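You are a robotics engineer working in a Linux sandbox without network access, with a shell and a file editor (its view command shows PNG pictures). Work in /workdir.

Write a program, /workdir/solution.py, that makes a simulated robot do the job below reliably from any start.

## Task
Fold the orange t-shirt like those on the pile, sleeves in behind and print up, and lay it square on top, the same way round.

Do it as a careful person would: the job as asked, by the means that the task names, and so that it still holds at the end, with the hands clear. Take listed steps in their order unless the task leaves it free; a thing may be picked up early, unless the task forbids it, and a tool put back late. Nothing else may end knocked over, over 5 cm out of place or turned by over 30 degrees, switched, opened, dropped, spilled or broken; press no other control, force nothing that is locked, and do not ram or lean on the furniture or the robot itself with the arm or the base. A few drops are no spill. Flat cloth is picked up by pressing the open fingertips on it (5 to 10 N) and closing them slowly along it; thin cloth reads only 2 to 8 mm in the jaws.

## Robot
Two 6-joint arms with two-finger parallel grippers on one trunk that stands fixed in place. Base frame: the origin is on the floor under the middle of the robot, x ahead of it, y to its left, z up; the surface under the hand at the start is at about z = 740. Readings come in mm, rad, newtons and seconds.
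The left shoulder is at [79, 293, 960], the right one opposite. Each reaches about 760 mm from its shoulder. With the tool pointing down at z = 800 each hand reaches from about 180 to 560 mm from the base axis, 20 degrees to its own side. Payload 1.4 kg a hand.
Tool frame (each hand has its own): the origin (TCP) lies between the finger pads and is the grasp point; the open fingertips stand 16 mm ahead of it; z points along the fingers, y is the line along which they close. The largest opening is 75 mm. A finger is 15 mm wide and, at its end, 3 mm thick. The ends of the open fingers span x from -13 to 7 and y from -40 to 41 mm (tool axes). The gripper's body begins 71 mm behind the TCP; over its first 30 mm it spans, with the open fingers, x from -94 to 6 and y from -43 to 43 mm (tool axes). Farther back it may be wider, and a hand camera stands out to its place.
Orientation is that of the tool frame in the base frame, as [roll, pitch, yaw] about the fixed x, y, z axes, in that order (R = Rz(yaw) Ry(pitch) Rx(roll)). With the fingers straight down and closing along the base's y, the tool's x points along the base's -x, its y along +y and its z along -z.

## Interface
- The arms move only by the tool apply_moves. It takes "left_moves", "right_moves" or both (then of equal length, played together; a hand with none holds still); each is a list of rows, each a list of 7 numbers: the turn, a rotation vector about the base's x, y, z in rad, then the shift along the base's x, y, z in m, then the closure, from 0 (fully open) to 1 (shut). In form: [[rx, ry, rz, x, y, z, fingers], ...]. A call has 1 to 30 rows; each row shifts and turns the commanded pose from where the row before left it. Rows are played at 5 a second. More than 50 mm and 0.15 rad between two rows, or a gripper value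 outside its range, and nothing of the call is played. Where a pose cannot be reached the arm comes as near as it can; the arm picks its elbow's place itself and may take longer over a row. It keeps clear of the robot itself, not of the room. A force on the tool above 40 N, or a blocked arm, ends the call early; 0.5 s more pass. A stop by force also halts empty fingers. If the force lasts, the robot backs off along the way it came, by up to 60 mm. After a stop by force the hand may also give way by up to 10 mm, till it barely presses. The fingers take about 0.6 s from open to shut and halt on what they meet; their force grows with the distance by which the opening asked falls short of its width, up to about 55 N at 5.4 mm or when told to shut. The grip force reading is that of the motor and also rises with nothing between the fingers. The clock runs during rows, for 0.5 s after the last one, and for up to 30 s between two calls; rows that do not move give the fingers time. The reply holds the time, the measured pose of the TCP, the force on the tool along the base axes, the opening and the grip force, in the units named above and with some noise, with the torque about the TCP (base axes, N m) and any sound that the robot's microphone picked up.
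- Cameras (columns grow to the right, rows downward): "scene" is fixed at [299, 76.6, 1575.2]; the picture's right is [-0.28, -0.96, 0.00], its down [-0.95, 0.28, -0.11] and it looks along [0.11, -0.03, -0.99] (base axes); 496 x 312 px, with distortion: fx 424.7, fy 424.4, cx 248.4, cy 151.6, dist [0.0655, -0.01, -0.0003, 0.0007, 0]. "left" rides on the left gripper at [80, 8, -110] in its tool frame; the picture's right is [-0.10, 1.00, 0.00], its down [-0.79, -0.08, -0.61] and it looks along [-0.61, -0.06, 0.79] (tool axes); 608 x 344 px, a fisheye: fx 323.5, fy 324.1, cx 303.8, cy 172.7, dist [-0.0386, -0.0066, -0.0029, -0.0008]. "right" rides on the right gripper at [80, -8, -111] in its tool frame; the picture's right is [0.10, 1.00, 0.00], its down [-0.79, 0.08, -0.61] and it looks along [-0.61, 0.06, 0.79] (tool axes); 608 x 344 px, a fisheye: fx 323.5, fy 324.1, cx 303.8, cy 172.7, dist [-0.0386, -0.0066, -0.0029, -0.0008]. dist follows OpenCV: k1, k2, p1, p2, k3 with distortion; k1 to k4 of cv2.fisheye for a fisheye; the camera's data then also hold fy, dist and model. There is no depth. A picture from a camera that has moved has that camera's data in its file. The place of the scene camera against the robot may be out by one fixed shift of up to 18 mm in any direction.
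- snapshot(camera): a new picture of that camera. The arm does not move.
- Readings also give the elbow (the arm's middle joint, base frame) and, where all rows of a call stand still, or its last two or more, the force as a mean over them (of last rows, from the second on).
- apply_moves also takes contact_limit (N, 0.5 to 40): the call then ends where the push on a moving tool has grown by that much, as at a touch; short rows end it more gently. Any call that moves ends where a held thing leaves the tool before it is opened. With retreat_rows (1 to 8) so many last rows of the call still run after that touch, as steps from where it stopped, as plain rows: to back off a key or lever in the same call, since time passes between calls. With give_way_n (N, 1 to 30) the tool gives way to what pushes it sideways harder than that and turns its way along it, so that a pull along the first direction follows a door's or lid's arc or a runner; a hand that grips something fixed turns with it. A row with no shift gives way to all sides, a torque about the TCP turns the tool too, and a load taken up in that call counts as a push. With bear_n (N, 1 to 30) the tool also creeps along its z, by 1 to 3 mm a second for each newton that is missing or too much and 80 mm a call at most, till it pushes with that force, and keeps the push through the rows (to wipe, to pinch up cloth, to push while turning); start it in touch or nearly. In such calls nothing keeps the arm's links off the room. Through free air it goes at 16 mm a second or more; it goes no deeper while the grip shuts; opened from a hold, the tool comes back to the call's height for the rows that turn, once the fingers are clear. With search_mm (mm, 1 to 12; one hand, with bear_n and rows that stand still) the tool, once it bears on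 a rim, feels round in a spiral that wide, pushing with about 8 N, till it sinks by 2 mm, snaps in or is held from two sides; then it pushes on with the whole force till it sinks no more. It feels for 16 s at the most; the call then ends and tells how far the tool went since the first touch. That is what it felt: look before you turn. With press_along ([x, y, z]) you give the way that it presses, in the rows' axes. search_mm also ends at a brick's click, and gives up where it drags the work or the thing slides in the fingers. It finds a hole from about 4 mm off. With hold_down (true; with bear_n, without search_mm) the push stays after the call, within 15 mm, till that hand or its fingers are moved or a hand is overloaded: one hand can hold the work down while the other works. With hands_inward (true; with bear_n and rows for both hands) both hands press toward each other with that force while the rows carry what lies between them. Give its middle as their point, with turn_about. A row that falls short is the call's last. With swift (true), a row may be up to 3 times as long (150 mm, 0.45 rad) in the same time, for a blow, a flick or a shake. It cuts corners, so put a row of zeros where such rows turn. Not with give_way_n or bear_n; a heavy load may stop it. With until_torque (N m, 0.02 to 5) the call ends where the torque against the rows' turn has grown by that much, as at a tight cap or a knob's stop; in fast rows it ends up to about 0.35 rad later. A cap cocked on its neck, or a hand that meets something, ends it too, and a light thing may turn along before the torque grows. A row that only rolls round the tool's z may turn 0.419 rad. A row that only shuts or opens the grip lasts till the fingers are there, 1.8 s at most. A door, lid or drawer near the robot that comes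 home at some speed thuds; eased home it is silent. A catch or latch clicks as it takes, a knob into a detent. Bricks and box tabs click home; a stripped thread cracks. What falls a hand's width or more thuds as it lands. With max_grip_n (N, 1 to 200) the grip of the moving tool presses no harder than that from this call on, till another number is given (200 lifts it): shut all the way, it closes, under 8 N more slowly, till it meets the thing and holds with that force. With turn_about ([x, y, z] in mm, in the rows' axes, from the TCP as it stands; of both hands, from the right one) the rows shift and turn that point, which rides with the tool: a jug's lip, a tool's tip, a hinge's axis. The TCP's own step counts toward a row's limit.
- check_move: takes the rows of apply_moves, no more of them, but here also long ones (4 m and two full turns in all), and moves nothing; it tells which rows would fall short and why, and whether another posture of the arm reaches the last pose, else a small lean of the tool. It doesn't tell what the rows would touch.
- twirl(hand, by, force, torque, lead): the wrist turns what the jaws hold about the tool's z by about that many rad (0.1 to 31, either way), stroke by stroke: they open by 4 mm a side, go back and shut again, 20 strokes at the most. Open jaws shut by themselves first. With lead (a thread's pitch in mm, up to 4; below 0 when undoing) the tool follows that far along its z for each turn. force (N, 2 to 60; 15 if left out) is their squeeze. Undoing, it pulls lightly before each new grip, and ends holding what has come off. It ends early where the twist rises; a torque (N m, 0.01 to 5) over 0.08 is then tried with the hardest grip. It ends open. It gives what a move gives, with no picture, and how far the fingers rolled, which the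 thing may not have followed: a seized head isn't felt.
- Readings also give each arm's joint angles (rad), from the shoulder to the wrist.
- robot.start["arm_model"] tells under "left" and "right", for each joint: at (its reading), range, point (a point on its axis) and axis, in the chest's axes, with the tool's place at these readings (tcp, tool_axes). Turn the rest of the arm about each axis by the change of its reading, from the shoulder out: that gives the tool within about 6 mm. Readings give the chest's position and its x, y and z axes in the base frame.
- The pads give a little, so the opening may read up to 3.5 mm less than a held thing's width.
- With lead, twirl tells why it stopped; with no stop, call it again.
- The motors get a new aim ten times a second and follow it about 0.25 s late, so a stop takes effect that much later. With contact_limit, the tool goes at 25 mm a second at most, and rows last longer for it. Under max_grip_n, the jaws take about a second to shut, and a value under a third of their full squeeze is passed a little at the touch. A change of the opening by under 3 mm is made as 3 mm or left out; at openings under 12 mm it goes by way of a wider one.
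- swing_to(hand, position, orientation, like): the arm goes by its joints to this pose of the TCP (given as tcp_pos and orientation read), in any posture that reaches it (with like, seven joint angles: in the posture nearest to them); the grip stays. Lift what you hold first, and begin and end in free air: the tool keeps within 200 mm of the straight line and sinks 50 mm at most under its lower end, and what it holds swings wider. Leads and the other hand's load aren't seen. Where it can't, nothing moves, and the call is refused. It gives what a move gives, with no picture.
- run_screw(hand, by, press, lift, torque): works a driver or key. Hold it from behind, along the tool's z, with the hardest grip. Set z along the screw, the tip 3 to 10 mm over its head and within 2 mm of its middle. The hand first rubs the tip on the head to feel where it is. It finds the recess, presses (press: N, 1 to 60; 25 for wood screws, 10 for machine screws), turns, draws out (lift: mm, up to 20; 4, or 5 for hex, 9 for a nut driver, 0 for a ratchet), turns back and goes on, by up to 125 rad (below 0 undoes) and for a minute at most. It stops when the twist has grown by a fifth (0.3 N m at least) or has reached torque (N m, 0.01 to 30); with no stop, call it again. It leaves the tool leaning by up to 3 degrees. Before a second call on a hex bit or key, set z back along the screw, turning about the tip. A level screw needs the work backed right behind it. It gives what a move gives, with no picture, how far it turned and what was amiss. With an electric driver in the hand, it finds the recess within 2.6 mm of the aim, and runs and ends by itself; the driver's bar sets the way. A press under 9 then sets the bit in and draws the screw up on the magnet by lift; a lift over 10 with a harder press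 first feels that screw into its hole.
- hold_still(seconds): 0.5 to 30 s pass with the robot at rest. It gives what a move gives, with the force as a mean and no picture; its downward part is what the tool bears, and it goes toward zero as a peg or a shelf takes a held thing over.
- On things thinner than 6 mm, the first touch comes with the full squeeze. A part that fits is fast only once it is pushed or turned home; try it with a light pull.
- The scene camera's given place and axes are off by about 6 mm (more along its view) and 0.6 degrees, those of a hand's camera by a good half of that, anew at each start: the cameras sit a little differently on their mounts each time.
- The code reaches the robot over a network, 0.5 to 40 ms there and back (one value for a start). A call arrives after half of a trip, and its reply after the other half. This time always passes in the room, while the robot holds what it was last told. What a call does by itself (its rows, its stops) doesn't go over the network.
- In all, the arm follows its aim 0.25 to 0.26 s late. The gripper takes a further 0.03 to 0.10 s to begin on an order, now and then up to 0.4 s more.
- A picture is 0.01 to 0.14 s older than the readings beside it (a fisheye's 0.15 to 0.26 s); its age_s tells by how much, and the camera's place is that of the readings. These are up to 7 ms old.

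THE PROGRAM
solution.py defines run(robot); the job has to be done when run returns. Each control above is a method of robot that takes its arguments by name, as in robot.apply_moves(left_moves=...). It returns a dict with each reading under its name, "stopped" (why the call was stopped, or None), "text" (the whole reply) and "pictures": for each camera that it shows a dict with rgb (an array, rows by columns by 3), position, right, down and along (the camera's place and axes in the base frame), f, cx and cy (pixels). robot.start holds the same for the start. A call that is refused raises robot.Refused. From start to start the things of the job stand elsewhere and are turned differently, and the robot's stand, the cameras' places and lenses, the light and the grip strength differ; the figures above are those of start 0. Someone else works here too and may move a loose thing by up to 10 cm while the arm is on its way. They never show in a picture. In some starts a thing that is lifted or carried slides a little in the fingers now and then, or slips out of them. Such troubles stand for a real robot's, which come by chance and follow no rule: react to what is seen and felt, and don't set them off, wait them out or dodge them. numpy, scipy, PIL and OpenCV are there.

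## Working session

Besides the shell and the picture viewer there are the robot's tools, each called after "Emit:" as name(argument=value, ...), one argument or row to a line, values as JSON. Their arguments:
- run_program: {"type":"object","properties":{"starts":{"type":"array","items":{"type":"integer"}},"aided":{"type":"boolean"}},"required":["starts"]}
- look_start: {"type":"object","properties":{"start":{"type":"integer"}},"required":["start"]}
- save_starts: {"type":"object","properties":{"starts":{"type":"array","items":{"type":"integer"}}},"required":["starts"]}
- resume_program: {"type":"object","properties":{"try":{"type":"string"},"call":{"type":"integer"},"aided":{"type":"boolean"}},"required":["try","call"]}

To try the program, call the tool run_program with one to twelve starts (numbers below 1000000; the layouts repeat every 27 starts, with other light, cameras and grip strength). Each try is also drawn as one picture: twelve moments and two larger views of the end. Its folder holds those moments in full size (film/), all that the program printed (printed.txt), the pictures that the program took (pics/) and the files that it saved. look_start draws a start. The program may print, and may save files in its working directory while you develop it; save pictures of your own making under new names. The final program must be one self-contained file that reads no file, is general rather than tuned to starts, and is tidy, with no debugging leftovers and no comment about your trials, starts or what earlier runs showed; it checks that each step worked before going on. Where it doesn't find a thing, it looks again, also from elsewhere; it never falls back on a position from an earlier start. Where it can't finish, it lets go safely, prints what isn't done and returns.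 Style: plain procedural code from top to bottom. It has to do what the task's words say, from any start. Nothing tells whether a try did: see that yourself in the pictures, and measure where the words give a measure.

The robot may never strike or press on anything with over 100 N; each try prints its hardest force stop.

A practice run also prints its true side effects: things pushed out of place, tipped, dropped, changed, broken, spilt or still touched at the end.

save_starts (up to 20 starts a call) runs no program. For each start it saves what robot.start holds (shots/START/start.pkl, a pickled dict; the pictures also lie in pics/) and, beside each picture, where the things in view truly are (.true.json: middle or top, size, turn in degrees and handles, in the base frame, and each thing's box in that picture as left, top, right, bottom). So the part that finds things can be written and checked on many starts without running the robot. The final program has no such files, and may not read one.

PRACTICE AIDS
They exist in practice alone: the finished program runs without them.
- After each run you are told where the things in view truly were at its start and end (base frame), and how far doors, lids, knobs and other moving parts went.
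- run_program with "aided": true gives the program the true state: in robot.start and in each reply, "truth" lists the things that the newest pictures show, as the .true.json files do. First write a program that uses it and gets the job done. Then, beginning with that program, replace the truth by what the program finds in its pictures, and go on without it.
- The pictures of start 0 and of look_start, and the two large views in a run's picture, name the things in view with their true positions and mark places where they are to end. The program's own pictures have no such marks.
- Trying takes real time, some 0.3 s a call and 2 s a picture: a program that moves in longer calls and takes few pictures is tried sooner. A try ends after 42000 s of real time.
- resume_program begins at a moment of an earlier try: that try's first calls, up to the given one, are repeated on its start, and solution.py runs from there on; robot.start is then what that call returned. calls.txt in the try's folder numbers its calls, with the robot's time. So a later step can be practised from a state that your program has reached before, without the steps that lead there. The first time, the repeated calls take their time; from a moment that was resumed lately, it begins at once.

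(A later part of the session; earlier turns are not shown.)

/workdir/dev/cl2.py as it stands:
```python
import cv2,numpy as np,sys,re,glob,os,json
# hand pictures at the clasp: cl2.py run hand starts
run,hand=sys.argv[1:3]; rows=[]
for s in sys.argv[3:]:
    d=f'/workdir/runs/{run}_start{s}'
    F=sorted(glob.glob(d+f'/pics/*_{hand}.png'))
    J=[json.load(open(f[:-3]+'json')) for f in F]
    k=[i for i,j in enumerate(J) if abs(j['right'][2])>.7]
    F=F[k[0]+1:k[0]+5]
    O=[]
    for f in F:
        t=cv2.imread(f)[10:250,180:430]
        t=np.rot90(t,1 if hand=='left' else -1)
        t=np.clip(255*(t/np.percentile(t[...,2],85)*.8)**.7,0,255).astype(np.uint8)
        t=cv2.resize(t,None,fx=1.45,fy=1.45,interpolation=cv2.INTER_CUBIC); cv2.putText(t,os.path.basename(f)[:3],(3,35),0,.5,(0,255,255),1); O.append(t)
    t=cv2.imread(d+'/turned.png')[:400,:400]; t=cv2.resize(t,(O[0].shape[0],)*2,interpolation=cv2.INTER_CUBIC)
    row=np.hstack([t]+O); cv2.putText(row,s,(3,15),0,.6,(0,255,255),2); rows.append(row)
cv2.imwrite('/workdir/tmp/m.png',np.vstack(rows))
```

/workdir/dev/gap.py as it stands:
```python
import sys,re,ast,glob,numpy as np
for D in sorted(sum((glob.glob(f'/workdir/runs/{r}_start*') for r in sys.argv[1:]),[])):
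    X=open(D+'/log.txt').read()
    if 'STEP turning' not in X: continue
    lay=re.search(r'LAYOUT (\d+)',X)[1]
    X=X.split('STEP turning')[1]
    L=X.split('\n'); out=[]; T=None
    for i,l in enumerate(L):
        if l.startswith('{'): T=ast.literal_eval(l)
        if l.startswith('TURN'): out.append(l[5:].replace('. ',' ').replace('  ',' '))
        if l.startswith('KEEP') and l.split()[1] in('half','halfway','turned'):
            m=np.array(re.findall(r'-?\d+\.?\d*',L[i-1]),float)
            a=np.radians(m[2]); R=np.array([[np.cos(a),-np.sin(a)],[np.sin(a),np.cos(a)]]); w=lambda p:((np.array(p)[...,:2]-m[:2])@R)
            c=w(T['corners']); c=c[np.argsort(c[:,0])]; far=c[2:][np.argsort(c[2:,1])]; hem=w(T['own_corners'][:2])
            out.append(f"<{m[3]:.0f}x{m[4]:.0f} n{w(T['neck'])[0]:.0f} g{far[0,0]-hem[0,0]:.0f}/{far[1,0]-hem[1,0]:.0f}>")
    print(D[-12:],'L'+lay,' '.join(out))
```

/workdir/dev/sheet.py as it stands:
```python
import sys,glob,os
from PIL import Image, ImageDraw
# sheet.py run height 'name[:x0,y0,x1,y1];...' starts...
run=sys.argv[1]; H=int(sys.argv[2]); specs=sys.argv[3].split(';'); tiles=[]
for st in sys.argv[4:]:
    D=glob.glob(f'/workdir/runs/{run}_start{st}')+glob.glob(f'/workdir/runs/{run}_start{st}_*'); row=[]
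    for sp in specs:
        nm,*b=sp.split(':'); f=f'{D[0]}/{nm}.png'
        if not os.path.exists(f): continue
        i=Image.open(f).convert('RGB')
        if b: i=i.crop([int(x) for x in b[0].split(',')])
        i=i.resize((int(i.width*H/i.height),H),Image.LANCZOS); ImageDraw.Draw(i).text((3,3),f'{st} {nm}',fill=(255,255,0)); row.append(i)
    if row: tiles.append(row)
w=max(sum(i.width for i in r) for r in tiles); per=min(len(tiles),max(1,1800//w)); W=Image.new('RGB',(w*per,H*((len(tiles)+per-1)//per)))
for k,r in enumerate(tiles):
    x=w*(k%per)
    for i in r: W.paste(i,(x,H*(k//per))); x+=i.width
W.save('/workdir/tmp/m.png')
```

Emit:
run_program(
  starts=[378,379,381,382,384,385,386,387,388,389,390,391],
  aided=true,
)

```text
start 378: the program ran to its end; ended at 307 s after 241 calls; force stops 0; side effects: none; picture: runs/044_start378/film.png
truly, at the start (base frame, mm): orange t-shirt middle [529.0, -1.0, 742.0], its own corners (two of the hem, then the upper outer ends) [[313.0, -188.0, 742.0], [284.0, 144.0, 742.0], [621.0, 260.0, 743.0], [666.0, -243.0, 743.0]], the middle of its top edge [731.0, 17.0, 742.0], 100% lying open; folded orange t-shirt middle [452.0, -438.0, 771.0], turned -90.0 degrees; folded orange t-shirt middle [462.0, -435.0, 750.0], turned -93.0 degrees
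truly, at the end (base frame, mm): orange t-shirt middle [425.0, -447.0, 795.0], its own corners (two of the hem, then the upper outer ends) [[529.0, -391.0, 788.0], [531.0, -507.0, 790.0], [424.0, -405.0, 787.0], [420.0, -486.0, 797.0]], the middle of its top edge [504.0, -469.0, 787.0], 27% lying open; folded orange t-shirt middle [443.0, -436.0, 771.0], turned -91.0 degrees; folded orange t-shirt middle [452.0, -439.0, 750.0], turned -92.0 degrees
The shirt lies folded on the pile.

start 379: the program ran to its end; ended at 320 s after 262 calls; force stops 0; side effects: none; picture: runs/044_start379/film.png
truly, at the start (base frame, mm): orange t-shirt middle [456.0, -15.0, 742.0], its own corners (two of the hem, then the upper outer ends) [[227.0, -185.0, 742.0], [222.0, 148.0, 742.0], [567.0, 239.0, 743.0], [574.0, -266.0, 743.0]], the middle of its top edge [659.0, -12.0, 742.0], 100% lying open; folded orange t-shirt middle [452.0, -388.0, 771.0], turned -83.0 degrees; folded orange t-shirt middle [464.0, -379.0, 750.0], turned -86.0 degrees
truly, at the end (base frame, mm): orange t-shirt middle [439.0, -396.0, 797.0], its own corners (two of the hem, then the upper outer ends) [[498.0, -317.0, 789.0], [527.0, -438.0, 787.0], [452.0, -353.0, 790.0], [466.0, -435.0, 793.0]], the middle of its top edge [533.0, -380.0, 799.0], 26% lying open; folded orange t-shirt middle [445.0, -394.0, 771.0], turned -84.0 degrees; folded orange t-shirt middle [457.0, -390.0, 750.0], turned -86.0 degrees
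The shirt lies folded on the pile.

start 381: the program ran to its end; ended at 317 s after 263 calls; force stops 1, the hardest at 40 N; side effects: none; picture: runs/044_start381/film.png
truly, at the start (base frame, mm): orange t-shirt middle [475.0, -42.0, 742.0], its own corners (two of the hem, then the upper outer ends) [[223.0, -175.0, 742.0], [268.0, 155.0, 742.0], [623.0, 193.0, 743.0], [554.0, -307.0, 743.0]], the middle of its top edge [676.0, -69.0, 742.0], 100% lying open; folded orange t-shirt middle [448.0, -455.0, 771.0], turned -102.0 degrees; folded orange t-shirt middle [458.0, -456.0, 750.0], turned -105.0 degrees
truly, at the end (base frame, mm): orange t-shirt middle [426.0, -459.0, 796.0], its own corners (two of the hem, then the upper outer ends) [[539.0, -402.0, 791.0], [501.0, -528.0, 788.0], [443.0, -428.0, 786.0], [426.0, -491.0, 793.0]], the middle of its top edge [517.0, -478.0, 789.0], 27% lying open; folded orange t-shirt middle [439.0, -454.0, 771.0], turned -103.0 degrees; folded orange t-shirt middle [447.0, -461.0, 750.0], turned -105.0 degrees
The shirt lies folded on the pile.

start 382: the program ran to its end; ended at 330 s after 269 calls; force stops 0; side effects: none; picture: runs/044_start382/film.png
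truly, at the start (base frame, mm): orange t-shirt middle [440.0, 63.0, 742.0], its own corners (two of the hem, then the upper outer ends) [[203.0, -96.0, 742.0], [214.0, 236.0, 742.0], [563.0, 311.0, 743.0], [547.0, -193.0, 743.0]], the middle of its top edge [643.0, 56.0, 742.0], 100% lying open; folded orange t-shirt middle [333.0, -307.0, 771.0], turned -114.0 degrees; folded orange t-shirt middle [342.0, -303.0, 750.0], turned -117.0 degrees
truly, at the end (base frame, mm): orange t-shirt middle [324.0, -307.0, 795.0], its own corners (two of the hem, then the upper outer ends) [[427.0, -291.0, 787.0], [380.0, -394.0, 787.0], [341.0, -272.0, 786.0], [346.0, -354.0, 794.0]], the middle of its top edge [405.0, -340.0, 788.0], 27% lying open; folded orange t-shirt middle [326.0, -309.0, 771.0], turned -118.0 degrees; folded orange t-shirt middle [331.0, -310.0, 750.0], turned -118.0 degrees
The shirt lies folded on the pile.

start 384: the program ran to its end; ended at 372 s after 301 calls; force stops 0; side effects: none; picture: runs/044_start384/film.png
truly, at the start (base frame, mm): orange t-shirt middle [473.0, 43.0, 742.0], its own corners (two of the hem, then the upper outer ends) [[268.0, -156.0, 742.0], [220.0, 174.0, 742.0], [550.0, 309.0, 743.0], [624.0, -190.0, 743.0]], the middle of its top edge [674.0, 73.0, 742.0], 100% lying open; folded orange t-shirt middle [395.0, -462.0, 771.0], turned -58.0 degrees; folded orange t-shirt middle [401.0, -457.0, 750.0], turned -61.0 degrees
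truly, at the end (base frame, mm): orange t-shirt middle [376.0, -478.0, 796.0], its own corners (two of the hem, then the upper outer ends) [[406.0, -381.0, 787.0], [471.0, -459.0, 788.0], [378.0, -444.0, 788.0], [394.0, -504.0, 791.0]], the middle of its top edge [467.0, -431.0, 787.0], 26% lying open; folded orange t-shirt middle [392.0, -461.0, 771.0], turned -59.0 degrees; folded orange t-shirt middle [400.0, -461.0, 750.0], turned -60.0 degrees
The shirt lies folded on the pile.

start 385: the program ran to its end; ended at 313 s after 250 calls; force stops 0; side effects: none; picture: runs/044_start385/film.png
truly, at the start (base frame, mm): orange t-shirt middle [524.0, 19.0, 742.0], its own corners (two of the hem, then the upper outer ends) [[275.0, -120.0, 742.0], [313.0, 211.0, 742.0], [667.0, 257.0, 743.0], [610.0, -244.0, 743.0]], the middle of its top edge [726.0, -4.0, 742.0], 100% lying open; folded orange t-shirt middle [420.0, -399.0, 771.0], turned -101.0 degrees; folded orange t-shirt middle [430.0, -401.0, 750.0], turned -103.0 degrees
truly, at the end (base frame, mm): orange t-shirt middle [430.0, -407.0, 793.0], its own corners (two of the hem, then the upper outer ends) [[540.0, -347.0, 789.0], [517.0, -482.0, 770.0], [471.0, -389.0, 787.0], [425.0, -435.0, 791.0]], the middle of its top edge [529.0, -421.0, 781.0], 27% lying open; folded orange t-shirt middle [405.0, -396.0, 771.0], turned -101.0 degrees; folded orange t-shirt middle [413.0, -404.0, 750.0], turned -103.0 degrees
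The shirt lies folded on the pile.

start 386: the program ran to its end; ended at 328 s after 266 calls; force stops 0; side effects: none; picture: runs/044_start386/film.png
truly, at the start (base frame, mm): orange t-shirt middle [449.0, 44.0, 742.0], its own corners (two of the hem, then the upper outer ends) [[194.0, -84.0, 742.0], [246.0, 245.0, 742.0], [602.0, 275.0, 743.0], [523.0, -223.0, 743.0]], the middle of its top edge [649.0, 12.0, 742.0], 100% lying open; folded orange t-shirt middle [354.0, -437.0, 771.0], turned -69.0 degrees; folded orange t-shirt middle [362.0, -428.0, 750.0], turned -72.0 degrees
truly, at the end (base frame, mm): orange t-shirt middle [321.0, -443.0, 796.0], its own corners (two of the hem, then the upper outer ends) [[393.0, -338.0, 790.0], [418.0, -450.0, 787.0], [306.0, -408.0, 788.0], [318.0, -467.0, 796.0]], the middle of its top edge [407.0, -409.0, 802.0], 27% lying open; folded orange t-shirt middle [338.0, -443.0, 771.0], turned -73.0 degrees; folded orange t-shirt middle [346.0, -442.0, 750.0], turned -73.0 degrees
The shirt lies folded on the pile.

start 387: the program ran to its end; ended at 330 s after 262 calls; force stops 1, the hardest at 40 N; side effects: none; picture: runs/044_start387/film.png
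truly, at the start (base frame, mm): orange t-shirt middle [486.0, 3.0, 742.0], its own corners (two of the hem, then the upper outer ends) [[311.0, -223.0, 742.0], [217.0, 97.0, 742.0], [524.0, 277.0, 743.0], [668.0, -207.0, 743.0]], the middle of its top edge [680.0, 60.0, 742.0], 100% lying open; folded orange t-shirt middle [433.0, -415.0, 771.0], turned -73.0 degrees; folded orange t-shirt middle [442.0, -404.0, 750.0], turned -76.0 degrees
truly, at the end (base frame, mm): orange t-shirt middle [381.0, -431.0, 794.0], its own corners (two of the hem, then the upper outer ends) [[468.0, -367.0, 793.0], [497.0, -459.0, 788.0], [378.0, -404.0, 786.0], [388.0, -450.0, 797.0]], the middle of its top edge [474.0, -403.0, 787.0], 30% lying open; folded orange t-shirt middle [403.0, -432.0, 771.0], turned -75.0 degrees; folded orange t-shirt middle [414.0, -424.0, 750.0], turned -75.0 degrees
While pushing the pile: a move was stopped (stopped in row 3 (right hand): the force on the tool passed its limit at 40 N (the readings are from after the stop); the commanded pose is now the measured one)
The shirt lies folded on the pile.

start 388: the program ran to its end; ended at 310 s after 253 calls; force stops 1, the hardest at 40 N; side effects: none; picture: runs/044_start388/film.png
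truly, at the start (base frame, mm): orange t-shirt middle [513.0, 11.0, 742.0], its own corners (two of the hem, then the upper outer ends) [[337.0, -214.0, 742.0], [244.0, 106.0, 742.0], [553.0, 285.0, 743.0], [693.0, -200.0, 743.0]], the middle of its top edge [708.0, 67.0, 742.0], 100% lying open; folded orange t-shirt middle [450.0, -448.0, 771.0], turned -98.0 degrees; folded orange t-shirt middle [460.0, -452.0, 750.0], turned -101.0 degrees
truly, at the end (base frame, mm): orange t-shirt middle [420.0, -490.0, 795.0], its own corners (two of the hem, then the upper outer ends) [[409.0, -470.0, 783.0], [488.0, -549.0, 765.0], [434.0, -514.0, 782.0], [463.0, -485.0, 790.0]], the middle of its top edge [531.0, -502.0, 783.0], 26% lying open; folded orange t-shirt middle [440.0, -445.0, 771.0], turned -98.0 degrees; folded orange t-shirt middle [448.0, -455.0, 750.0], turned -100.0 degrees
The shirt lies folded on the pile.

start 389: the program ran to its end; ended at 384 s after 310 calls; force stops 0; side effects: none; picture: runs/044_start389/film.png
truly, at the start (base frame, mm): orange t-shirt middle [453.0, 130.0, 742.0], its own corners (two of the hem, then the upper outer ends) [[197.0, 4.0, 742.0], [252.0, 333.0, 742.0], [608.0, 360.0, 743.0], [524.0, -138.0, 743.0]], the middle of its top edge [653.0, 96.0, 742.0], 100% lying open; folded orange t-shirt middle [461.0, -357.0, 771.0], turned -104.0 degrees; folded orange t-shirt middle [470.0, -357.0, 750.0], turned -107.0 degrees
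truly, at the end (base frame, mm): orange t-shirt middle [411.0, -368.0, 802.0], its own corners (two of the hem, then the upper outer ends) [[529.0, -373.0, 787.0], [522.0, -435.0, 792.0], [403.0, -305.0, 811.0], [436.0, -378.0, 816.0]], the middle of its top edge [425.0, -441.0, 793.0], 26% lying open; folded orange t-shirt middle [455.0, -357.0, 771.0], turned -105.0 degrees; folded orange t-shirt middle [463.0, -362.0, 750.0], turned -107.0 degrees
Trouble in putting the pile back: the pile was not found
Trouble in leaving the shirt square on the pile: its print does not show
Trouble in leaving the shirt square on the pile: its print does not show
Trouble in leaving the shirt square on the pile: its print does not show
Not done: leaving the shirt square on the pile

start 390: the program ran to its end; ended at 309 s after 243 calls; force stops 0; side effects: none; picture: runs/044_start390/film.png
truly, at the start (base frame, mm): orange t-shirt middle [496.0, 42.0, 742.0], its own corners (two of the hem, then the upper outer ends) [[235.0, -74.0, 742.0], [303.0, 252.0, 742.0], [660.0, 266.0, 743.0], [557.0, -229.0, 743.0]], the middle of its top edge [695.0, 1.0, 742.0], 100% lying open; folded orange t-shirt middle [501.0, -375.0, 771.0], turned -96.0 degrees; folded orange t-shirt middle [511.0, -378.0, 750.0], turned -99.0 degrees
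truly, at the end (base frame, mm): orange t-shirt middle [477.0, -387.0, 794.0], its own corners (two of the hem, then the upper outer ends) [[572.0, -322.0, 788.0], [559.0, -448.0, 787.0], [504.0, -344.0, 788.0], [477.0, -401.0, 790.0]], the middle of its top edge [585.0, -398.0, 785.0], 27% lying open; folded orange t-shirt middle [492.0, -375.0, 771.0], turned -96.0 degrees; folded orange t-shirt middle [501.0, -382.0, 750.0], turned -98.0 degrees
The shirt lies folded on the pile.

start 391: the program ran to its end; ended at 318 s after 255 calls; force stops 2, the hardest at 40 N; side effects: none; picture: runs/044_start391/film.png
truly, at the start (base frame, mm): orange t-shirt middle [438.0, -129.0, 742.0], its own corners (two of the hem, then the upper outer ends) [[251.0, -344.0, 742.0], [175.0, -19.0, 742.0], [492.0, 143.0, 743.0], [607.0, -348.0, 743.0]], the middle of its top edge [635.0, -82.0, 742.0], 100% lying open; folded orange t-shirt middle [382.0, -509.0, 771.0], turned -82.0 degrees; folded orange t-shirt middle [394.0, -499.0, 750.0], turned -85.0 degrees
truly, at the end (base frame, mm): orange t-shirt middle [358.0, -504.0, 795.0], its own corners (two of the hem, then the upper outer ends) [[436.0, -420.0, 788.0], [440.0, -559.0, 788.0], [392.0, -467.0, 786.0], [369.0, -542.0, 795.0]], the middle of its top edge [462.0, -487.0, 784.0], 27% lying open; folded orange t-shirt middle [370.0, -509.0, 771.0], turned -86.0 degrees
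The shirt lies folded on the pile.
```

```bash
cd /workdir/dev; S="378 379 381 382 384 385 386 387 388 389 390 391"; python3 sheet.py 044 225 'turned:0,0,400,400;trial;laid;final' $S; python3 gap.py 044 | sed 's/\[.*\] *-\?[0-9]* </<../'; python3 hemgrip.py 044 | sort; for s in $S; do echo $s $(grep -h LAYOUT ../runs/044_start$s/log.txt) $(grep -h RESULT ../runs/044_start$s/log.txt | tail -1 | sed 's/own.*neck/neck/') $(grep -B1 '!! stopped' ../runs/044_start$s/log.txt | grep -o 'c[0-9]* [a-z_]* t' | tr '\n' ' '); done
```

```text
044_start378 L0 <208x187 n221 g23/32> <..222x179 n215 g25/30>
044_start379 L1 <214x200 n229 g45/46> <..238x191 n236 g47/45>
044_start381 L3 <211x190 n227 g32/38> <..227x188 n218 g33/37>
044_start382 L4 <211x202 n224 g29/32> <..224x189 n222 g36/29>
044_start384 L6 <211x199 n211 g43/27> <..226x186 n236 g43/25>
044_start385 L7 <210x199 n215 g22/31> <..224x196 n226 g25/26>
044_start386 L8 <212x202 n219 g22/34> <..228x189 n227 g30/32>
044_start387 L9 <207x198 n224 g9/20> <..215x197 n206 g9/15>
044_start388 L10 <222x197 n237 g36/38> <..230x193 n217 g35/36>
044_start389 L11 <198x179 n208 g22/22> <..213x172 n214 g23/20>
044_start390 L12 <212x194 n220 g37/45> <..225x184 n227 g39/41>
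044_start391 L13 <214x201 n232 g36/44> <..226x188 n215 g33/43>
044_start378 l past hem  29 past corner  53 seen  58. -44. hem lat  12 op [9.0] neck 215->165 hem 182->194/195 top 830
044_start378 r past hem   7 past corner  37 seen 53. 33. hem lat   8 op [7.9] neck 215->165 hem 178->195/194 top 830
044_start379 l past hem  15 past corner  62 seen  66. -27. hem lat   4 op [2.7, 2.4, 3.9] neck 236->182 hem 180->170/155 top 827
044_start379 r past hem  12 past corner  57 seen 62. 29. hem lat  18 op [8.4, 8.4, 8.4] neck 236->182 hem 181->155/170 top 827
044_start381 l past hem  24 past corner  57 seen  64. -31. hem lat   9 op [3.4, 3.8, 4.3] neck 218->182 hem 177->178/191 top 831
044_start381 r past hem  17 past corner  54 seen 66. 20. hem lat   2 op [8.2, 8.1, 8.1] neck 218->182 hem 176->191/178 top 831
044_start382 l past hem  16 past corner  52 seen  59. -30. hem lat -14 op [6.8] neck 222->179 hem 176->181/178 top 824
044_start382 r past hem  22 past corner  52 seen 58. 41. hem lat  22 op [8.5] neck 222->179 hem 183->178/181 top 824
044_start384 l past hem  36 past corner  79 seen  64. -42. hem lat  29 op [7.6] neck 236->194 hem 188->182/171 top 829
044_start384 r past hem  34 past corner  59 seen 62. 19. hem lat -24 op [8.3] neck 236->194 hem 200->171/182 top 829
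044_start385 l past hem  41 past corner  67 seen  69. -30. hem lat  -5 op [8.1] neck 226->197 hem 189->191/198 top 823
044_start385 r past hem  26 past corner  52 seen 59. 36. hem lat  -3 op [8.4] neck 226->197 hem 189->198/191 top 823
044_start386 l past hem  26 past corner  56 seen  60. -27. hem lat  -5 op [8.4] neck 227->180 hem 191->175/192 top 825
044_start386 r past hem  24 past corner  56 seen 61. 39. hem lat   9 op [8.0] neck 227->180 hem 184->192/175 top 825
044_start387 l past hem  42 past corner  51 seen  64. -35. hem lat -24 op [8.5] neck 206->186 hem 186->195/187 top 820
044_start387 r past hem  26 past corner  41 seen 62. 34. hem lat   6 op [8.2] neck 206->186 hem 181->187/195 top 820
044_start388 l past hem  11 past corner  46 seen  57. -33. hem lat  -2 op [6.8, 6.8, 6.8] neck 217->170 hem 170->167/54 top 831
044_start388 r past hem  -0 past corner  36 seen 58. 34. hem lat -13 op [2.9, 4.0, 4.4] neck 217->170 hem 172->54/167 top 831
044_start389 l past hem  41 past corner  65 seen 66. -1. hem lat  -9 op [6.2] neck 214->118 hem 185->99/37 top 840
044_start389 r past hem  40 past corner  59 seen 66. -2. hem lat -14 op [6.4] neck 214->118 hem 191->37/99 top 840
044_start390 l past hem  31 past corner  70 seen  69. -34. hem lat   4 op [8.6] neck 227->205 hem 180->184/186 top 819
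044_start390 r past hem   5 past corner  46 seen 55. 33. hem lat   0 op [8.6] neck 227->205 hem 179->186/184 top 819
044_start391 l past hem  14 past corner  47 seen  60. -31. hem lat   3 op [7.3] neck 215->197 hem 170->168/184 top 826
044_start391 r past hem   6 past corner  50 seen 65. 14. hem lat  13 op [7.7] neck 215->197 hem 169->184/168 top 826
378 LAYOUT 0 49 RESULT corners [[3, 78], [10, -100], [215, -79], [208, 71]] neck [176. -32.] top 823.0
379 LAYOUT 1 56 RESULT corners [[20, 91], [21, -98], [212, -71], [216, 84]] neck [203. 5.] top 827.0
381 LAYOUT 3 56 RESULT corners [[14, -108], [207, -83], [197, 100], [8, 79]] neck [196. -6.] top 827.0 c174 creep t
382 LAYOUT 4 49 RESULT corners [[22, -101], [217, -73], [212, 96], [15, 87]] neck [199. 10.] top 822.0
384 LAYOUT 6 56 RESULT corners [[-4, 77], [3, -101], [204, -77], [182, 80]] neck [194. -13.] top 827.0
385 LAYOUT 7 49 RESULT corners [[51, -106], [235, -96], [240, 86], [36, 84]] neck [241. -1.] top 821.0
386 LAYOUT 8 49 RESULT corners [[1, 88], [19, -100], [213, -64], [204, 100]] neck [190. 12.] top 828.0
387 LAYOUT 9 49 RESULT corners [[-1, 95], [3, -92], [211, -88], [204, 100]] neck [191. 10.] top 821.0 c218 shove t
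388 LAYOUT 10 56 RESULT corners [[-10, -100], [165, -135], [232, 56], [72, 54]] neck [213. -44.] top 828.0 c165 creep t
389 LAYOUT 11 49 RESULT corners [[14, -115], [209, -87], [215, 42], [-16, 29]] neck [107. -89.] top 840.0 c188 creep t
390 LAYOUT 12 56 RESULT corners [[4, -110], [201, -99], [205, 74], [3, 78]] neck [209. -13.] top 818.0
391 LAYOUT 13 56 RESULT corners [[1, 89], [16, -88], [206, -83], [197, 101]] neck [208. 16.] top 818.0 c177 creep t c180 creep t
```

View /workdir/tmp/m.png

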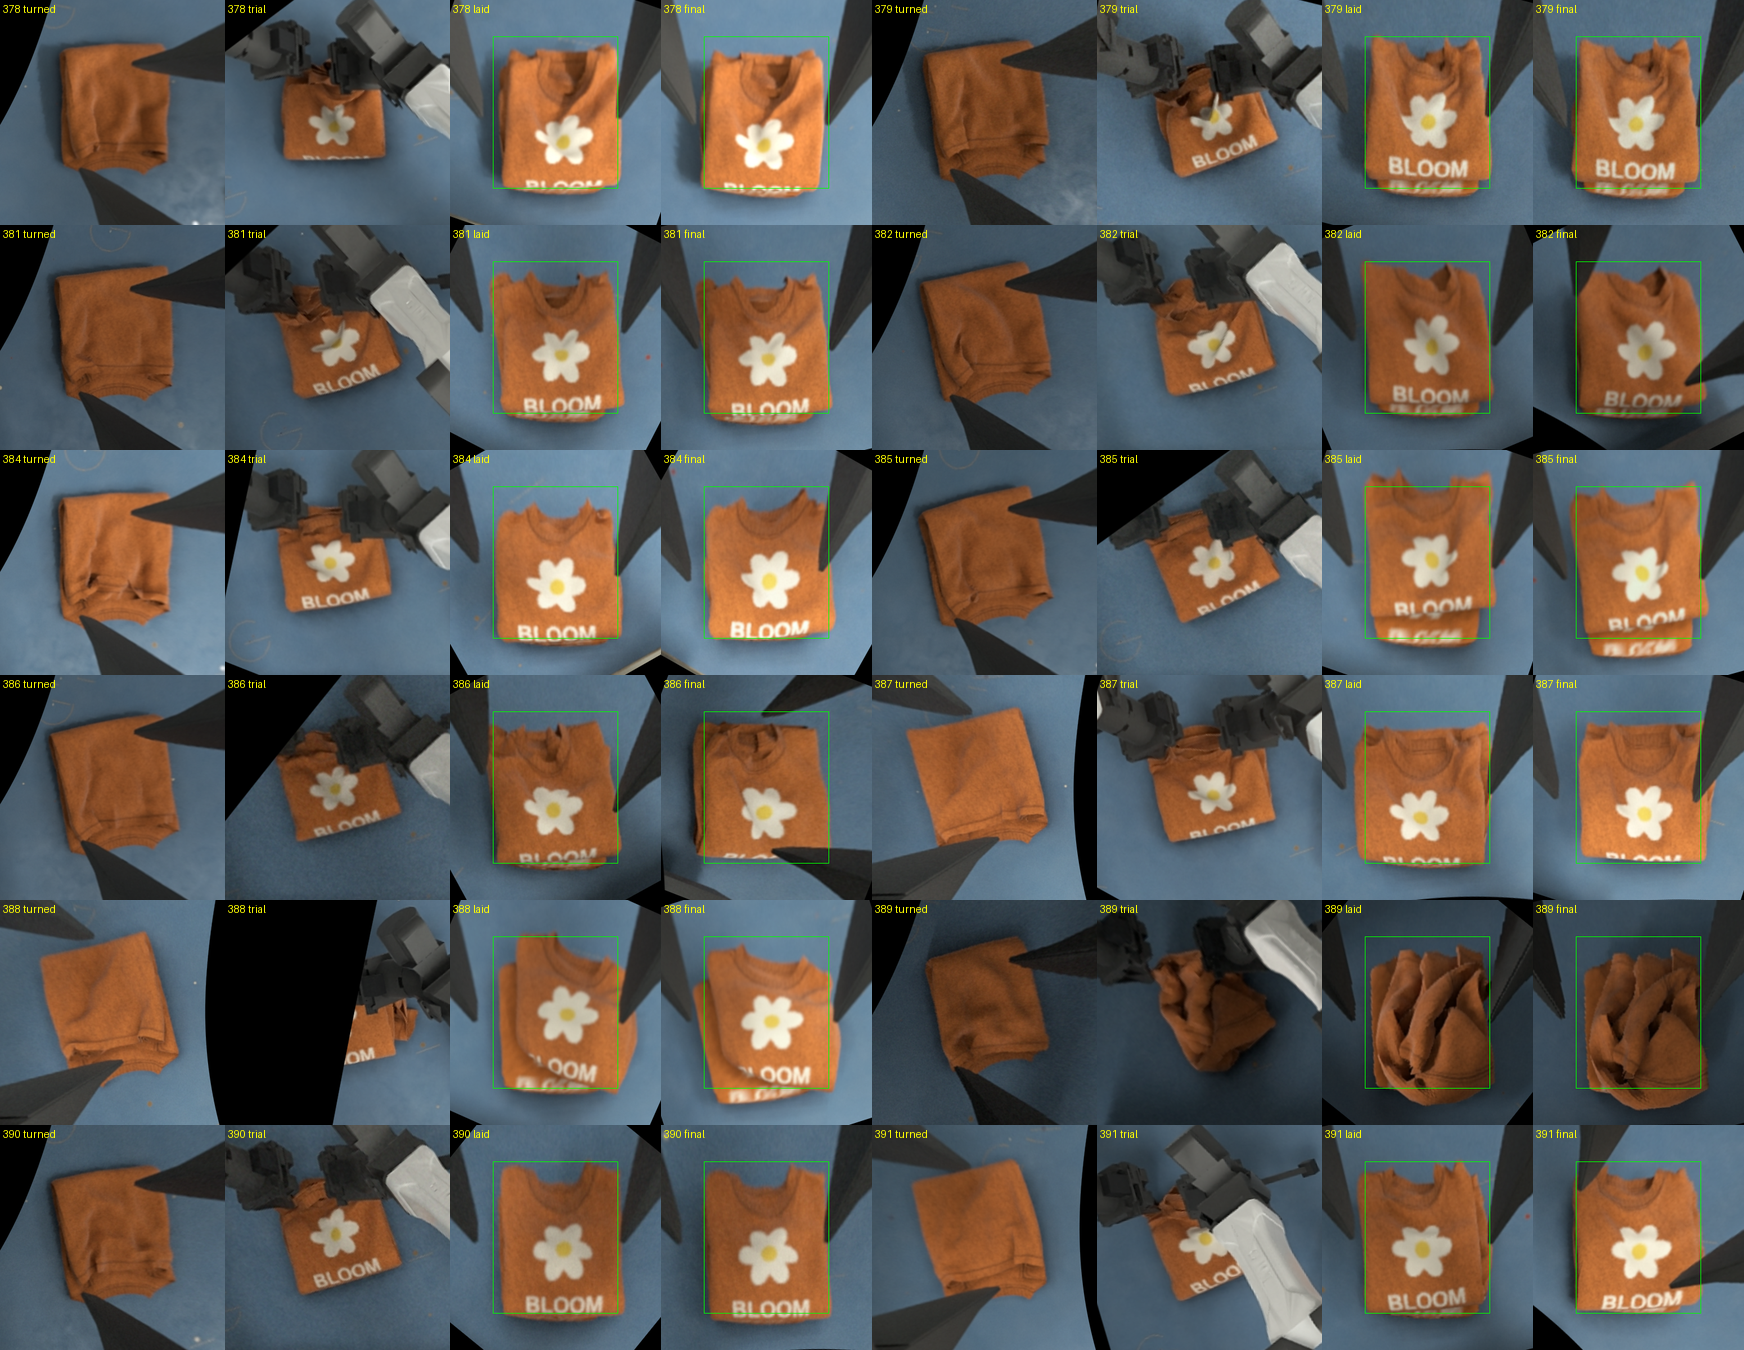

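```bash
cd /workdir/runs; for s in 389 378; do sed -n '/STEP laying/,/^pinch/p' 044_start$s/log.txt | grep -v 'creep [lr]' | cut -c1-250; done; grep -A12 '^TRIAL' 044_start385/log.txt | cut -c1-330; grep 'RESULT\|PILE now' 044_start385/log.txt
```

```text
STEP laying the shirt on the pile
 c169 look_at t=220/1588 |l [577 365 964] e=[-3  3  6] re=1 tilt=15 op=74.6
 c172 park t=225/1597 |l [283 438 924] e=[ 3 -2 -6] re=1 tilt=0 op=74.6
{'name': 'orange t-shirt', 'centre': [610.0, 248.0, 753.0], 'corners': [[485.0, 298.0, 746.0], [522.0, 140.0, 744.0], [727.0, 189.0, 749.0], [678.0, 348.0, 762.0]], 'top_z': 776.0, 'own_corners': [[510.0, 293.0, 769.0], [534.0, 173.0, 761.0], [565.0,
MEASURE [ 708.   266.  -165.8] 213 172
KEEP turned call 173
 c174 clasp t=231/1606 |l [483 266 865] e=[0 2 4] re=2 tilt=49 op=55.1 |r [515 156 856] e=[ 3 -5 -5] re=3 tilt=48 op=53.8
 c175 clasp t=232/1608 |l [488 262 827] e=[ 5 -3  3] re=1 tilt=50 op=55.0 |r [519 155 819] e=[ 7 -6 -5] re=1 tilt=48 op=54.0
 c176 clasp t=232/1609 |l [485 260 812] e=[ 2 -4  4] re=2 tilt=50 op=55.1 |r [514 154 805] e=[ 2 -7 -3] re=1 tilt=48 op=53.8
   offset left -6.148755470667637
   offset left 0.9421816312384896
   offset left -0.4869936385657945
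   offset left 0.05302583583426124
   offset right None
   offset right -22.3402693765081
   offset right 4.881895691825246
   offset right -0.663240252047979
 c180 clasp t=234/1614 |l [481 270 774] e=[-8  3 -2] re=1 tilt=48 op=55.0 |r [511 158 770] e=[  9 -24  -7] re=4 tilt=47 op=53.6
 c181 touch_down t=235/1617 |l [483 271 774] e=[2 1 0] re=1 tilt=49 op=55.0 |r [512 158 769] e=[ 1  0 -1] re=1 tilt=47 op=53.3
 c184 creep t=237/1630 |l [494 278 774] e=[-4  7  0] re=1 tilt=48 op=54.9 |r [522 163 769] e=[ 1 -6  0] re=2 tilt=47 op=53.3
 c185 creep t=238/1655 |l [505 285 774] e=[-2  9  0] re=2 tilt=48 op=54.9 |r [534 167 768] e=[ 4 -7  0] re=2 tilt=46 op=53.4
 c186 creep t=239/1687 |l [516 292 775] e=[-2 12  0] re=2 tilt=47 op=54.9 |r [545 170 769] e=[  6 -10   0] re=2 tilt=46 op=53.4
 c187 creep t=240/1721 |l [522 298 774] e=[-4 15  0] re=3 tilt=46 op=54.7 |r [554 175 769] e=[  8 -10   0] re=1 tilt=45 op=53.8
 c188 creep t=242/1762 |l [521 302 775] e=[6 4 1] re=1 tilt=46 op=55.1 |r [559 167 769] e=[10 -1  1] re=3 tilt=47 op=54.0
   !! stopped in row 3 (right hand): the arm was blocked (hand on the other arm); the commanded pose is now the measured one
 c189 creep t=243/1789 |l [526 305 773] e=[-3 15 -2] re=2 tilt=46 op=55.0 |r [562 168 768] e=[  8 -12  -1] re=2 tilt=47 op=53.8
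 c190 creep t=244/1816 |l [531 305 775] e=[ 0 13  2] re=3 tilt=47 op=55.1 |r [567 168 768] e=[ 10 -13   0] re=3 tilt=47 op=53.7
 c191 creep t=245/1844 |l [535 303 776] e=[ 0 11  1] re=2 tilt=47 op=54.9 |r [570 168 769] e=[ 10 -12   1] re=2 tilt=47 op=53.4
 c192 creep t=246/1875 |r [571 171 768] e=[ 8 -9  0] re=2 tilt=47 op=53.7
 c193 creep t=247/1902 |r [570 169 768] e=[5 4 0] re=2 tilt=49 op=53.0
 c194 creep t=249/1944 |l [532 307 774] e=[-4 16 -1] re=1 tilt=46 op=55.2 |r [570 171 768] e=[  8 -10   0] re=1 tilt=49 op=53.4
   !! the right forearm leant on something, up to 14 N
 c197 clasp t=251/2011 |l [548 312 779] e=[ 8 -7 16] re=2 tilt=48 op=6.2 |r [576 169 755] e=[-7  4 -2] re=1 tilt=49 op=6.4
   !! the right forearm leant on something, up to 7 N
   held left [66. -1.] 6.2
   held right [66. -2.] 6.4
pinch [319.8 178.9  14.2] {'left': array([168.,  73.]), 'right': array([168., -73.])}
STEP laying the shirt on the pile
 c149 look_at t=197/1545 |l [576 370 960] e=[-4  1  5] re=2 tilt=18 op=74.9
 c152 park t=202/1554 |l [285 439 924] e=[ 5 -1 -6] re=1 tilt=0 op=74.9
{'name': 'orange t-shirt', 'centre': [626.0, 243.0, 752.0], 'corners': [[513.0, 328.0, 744.0], [519.0, 145.0, 747.0], [730.0, 160.0, 751.0], [715.0, 337.0, 745.0]], 'top_z': 778.0, 'own_corners': [[539.0, 297.0, 759.0], [548.0, 173.0, 764.0], [576.0,
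MEASURE [ 723.2  249.2 -177.9] 222 179
KEEP turned call 153
 c154 clasp t=208/1563 |l [493 306 858] e=[-9  0 -2] re=2 tilt=48 op=52.9 |r [514 175 868] e=[  6 -11   8] re=1 tilt=50 op=53.6
 c155 clasp t=209/1566 |l [501 311 822] e=[-1  4 -2] re=1 tilt=48 op=52.9 |r [518 178 831] e=[11 -7  7] re=2 tilt=50 op=53.6
 c156 clasp t=210/1567 |l [501 311 805] e=[-1  5 -3] re=1 tilt=48 op=52.6 |r [516 180 813] e=[ 9 -5  5] re=1 tilt=49 op=54.0
   offset left -8.523417838292229
   offset left -4.6902805501403995
   offset left 2.2438278014432838
   offset left -0.3373482781836037
   offset right 12.578581387064709
   offset right 9.36226069020245
   offset right -4.766032433103726
   offset right -0.009635546182219054
 c160 clasp t=211/1573 |l [499 299 770] e=[-10  -2  -6] re=2 tilt=48 op=52.6 |r [511 171 780] e=[11 -4  3] re=2 tilt=50 op=54.0
 c161 touch_down t=213/1581 |l [501 300 768] e=[ 2  1 -2] re=1 tilt=49 op=54.4 |r [513 173 776] e=[ 3  1 -4] re=2 tilt=52 op=54.0
 c162 touch_down t=215/1599 |l [502 301 768] e=[1 0 0] re=0 tilt=49 op=54.4 |r [515 175 771] e=[ 1  2 -5] re=1 tilt=52 op=54.0
 c163 touch_down t=216/1614 |l [502 301 768] e=[0 0 0] re=0 tilt=50 op=54.4 |r [515 176 768] e=[ 0  1 -4] re=0 tilt=52 op=54.0
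 c166 creep t=217/1633 |l [508 305 768] e=[-8  6  0] re=2 tilt=49 op=54.4 |r [525 181 769] e=[-3  1  1] re=1 tilt=53 op=54.0
 c167 creep t=218/1657 |l [531 307 775] e=[8 4 7] re=1 tilt=49 op=54.7 |r [536 182 763] e=[-3 -1 -6] re=2 tilt=52 op=53.6
 c168 creep t=220/1689 |l [549 305 775] e=[5 3 0] re=2 tilt=50 op=54.7 |r [552 180 762] e=[ 3 -4 -1] re=1 tilt=51 op=53.3
 c169 creep t=221/1723 |l [559 297 775] e=[0 1 0] re=1 tilt=51 op=54.7
 c172 clasp t=223/1794 |l [568 286 759] e=[  0 -17  -5] re=2 tilt=51 op=9.0 |r [555 181 747] e=[-15  18  -4] re=3 tilt=51 op=7.9
   held left [ 58. -44.] 9.0
   held right [53. 33.] 7.9
pinch [311.4 224.3   2.1] {'left': array([174.,  52.]), 'right': array([177., -52.])}
TRIAL {'name': 'orange t-shirt', 'centre': [454.0, 218.0, 756.0], 'corners': [[331.0, 267.0, 754.0], [412.0, 95.0, 759.0], [549.0, 150.0, 754.0], [489.0, 327.0, 754.0]], 'top_z': 797.0, 'own_corners': [[485.0, 305.0, 777.0], [525.0, 174.0, 784.0], [486.0, 263.0, 745.0], [466.0, 192.0, 749.0]], 'lies_open': 0.22, 'neck': [491.0, 
MEASURE [328.3 159.   22.3] 219 189
wrap 14
pinch left [166.  67.] [488. 298. 769.] [201.  68.]
wrap 21
pinch right [172. -67.] [526. 172. 773.] [188. -63.]
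KEEP trial call 199
 c200 lay_on_pile t=250/2597 |l [ 432  283 1010] e=[  1   2 -11] re=1 tilt=27 op=7.8 |r [ 470  152 1001] e=[  2  -3 -28] re=3 tilt=51 op=8.4
 c201 lay_on_pile t=253/2703 |l [ 269  -89 1030] e=[0 2 8] re=0 tilt=26 op=7.8 |r [ 318 -215 1045] e=[ 6  0 17] re=2 tilt=29 op=8.4
{'name': 'orange t-shirt', 'centre': [296.0, -154.0, 957.0], 'corners': [[252.0, -62.0, 997.0], [315.0, -260.0, 890.0], [344.0, -251.0, 896.0], [277.0, -59.0, 992.0]], 'top_z': 1071.0, 'own_corners': [[270.0, -82.0, 1034.0], [311.0, -207.0, 1059.0], [299.0, -116.0, 988.0], [306.0, -178.0, 957.0]], 'lies_open': 0.08, 'neck': [276
TOP {'name': 'folded orange t-shirt', 'centre': [396.0, -113.0, 771.0], 'size': [189.0, 229.0, 21.0], 'yaw': -72.0, 'tilt': 0, 'foot_top_z': [761.0, 782.0]}
KEEP hang call 205
 c206 lay_down t=257/2829 |l [422 -36 814] e=[-6  0  4] re=1 tilt=26 op=7.8 |r [ 475 -157  817] e=[-2  1  7] re=2 tilt=27 op=8.4
PILE now in seen frame [2. 8.] -1.1 771.0
RESULT corners [[35, 82], [55, -107], [238, -90], [238, 86]] own [[235, 76], [242, -60], [177, 21], [142, -34]] neck [241.   3.] top 823.0
PILE now in seen frame [-24.   2.] 4.4 771.0
RESULT corners [[51, -106], [235, -96], [240, 86], [36, 84]] own [[238, 74], [241, -63], [178, 19], [142, -34]] neck [241.  -1.] top 821.0
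```

```bash
cd /workdir/dev; python3 cl2.py 044 left 389 378 379 381; cp ../tmp/m.png ../tmp/m2.png; python3 cl2.py 044 right 389 388 382 390
```

```text
(no output)
```

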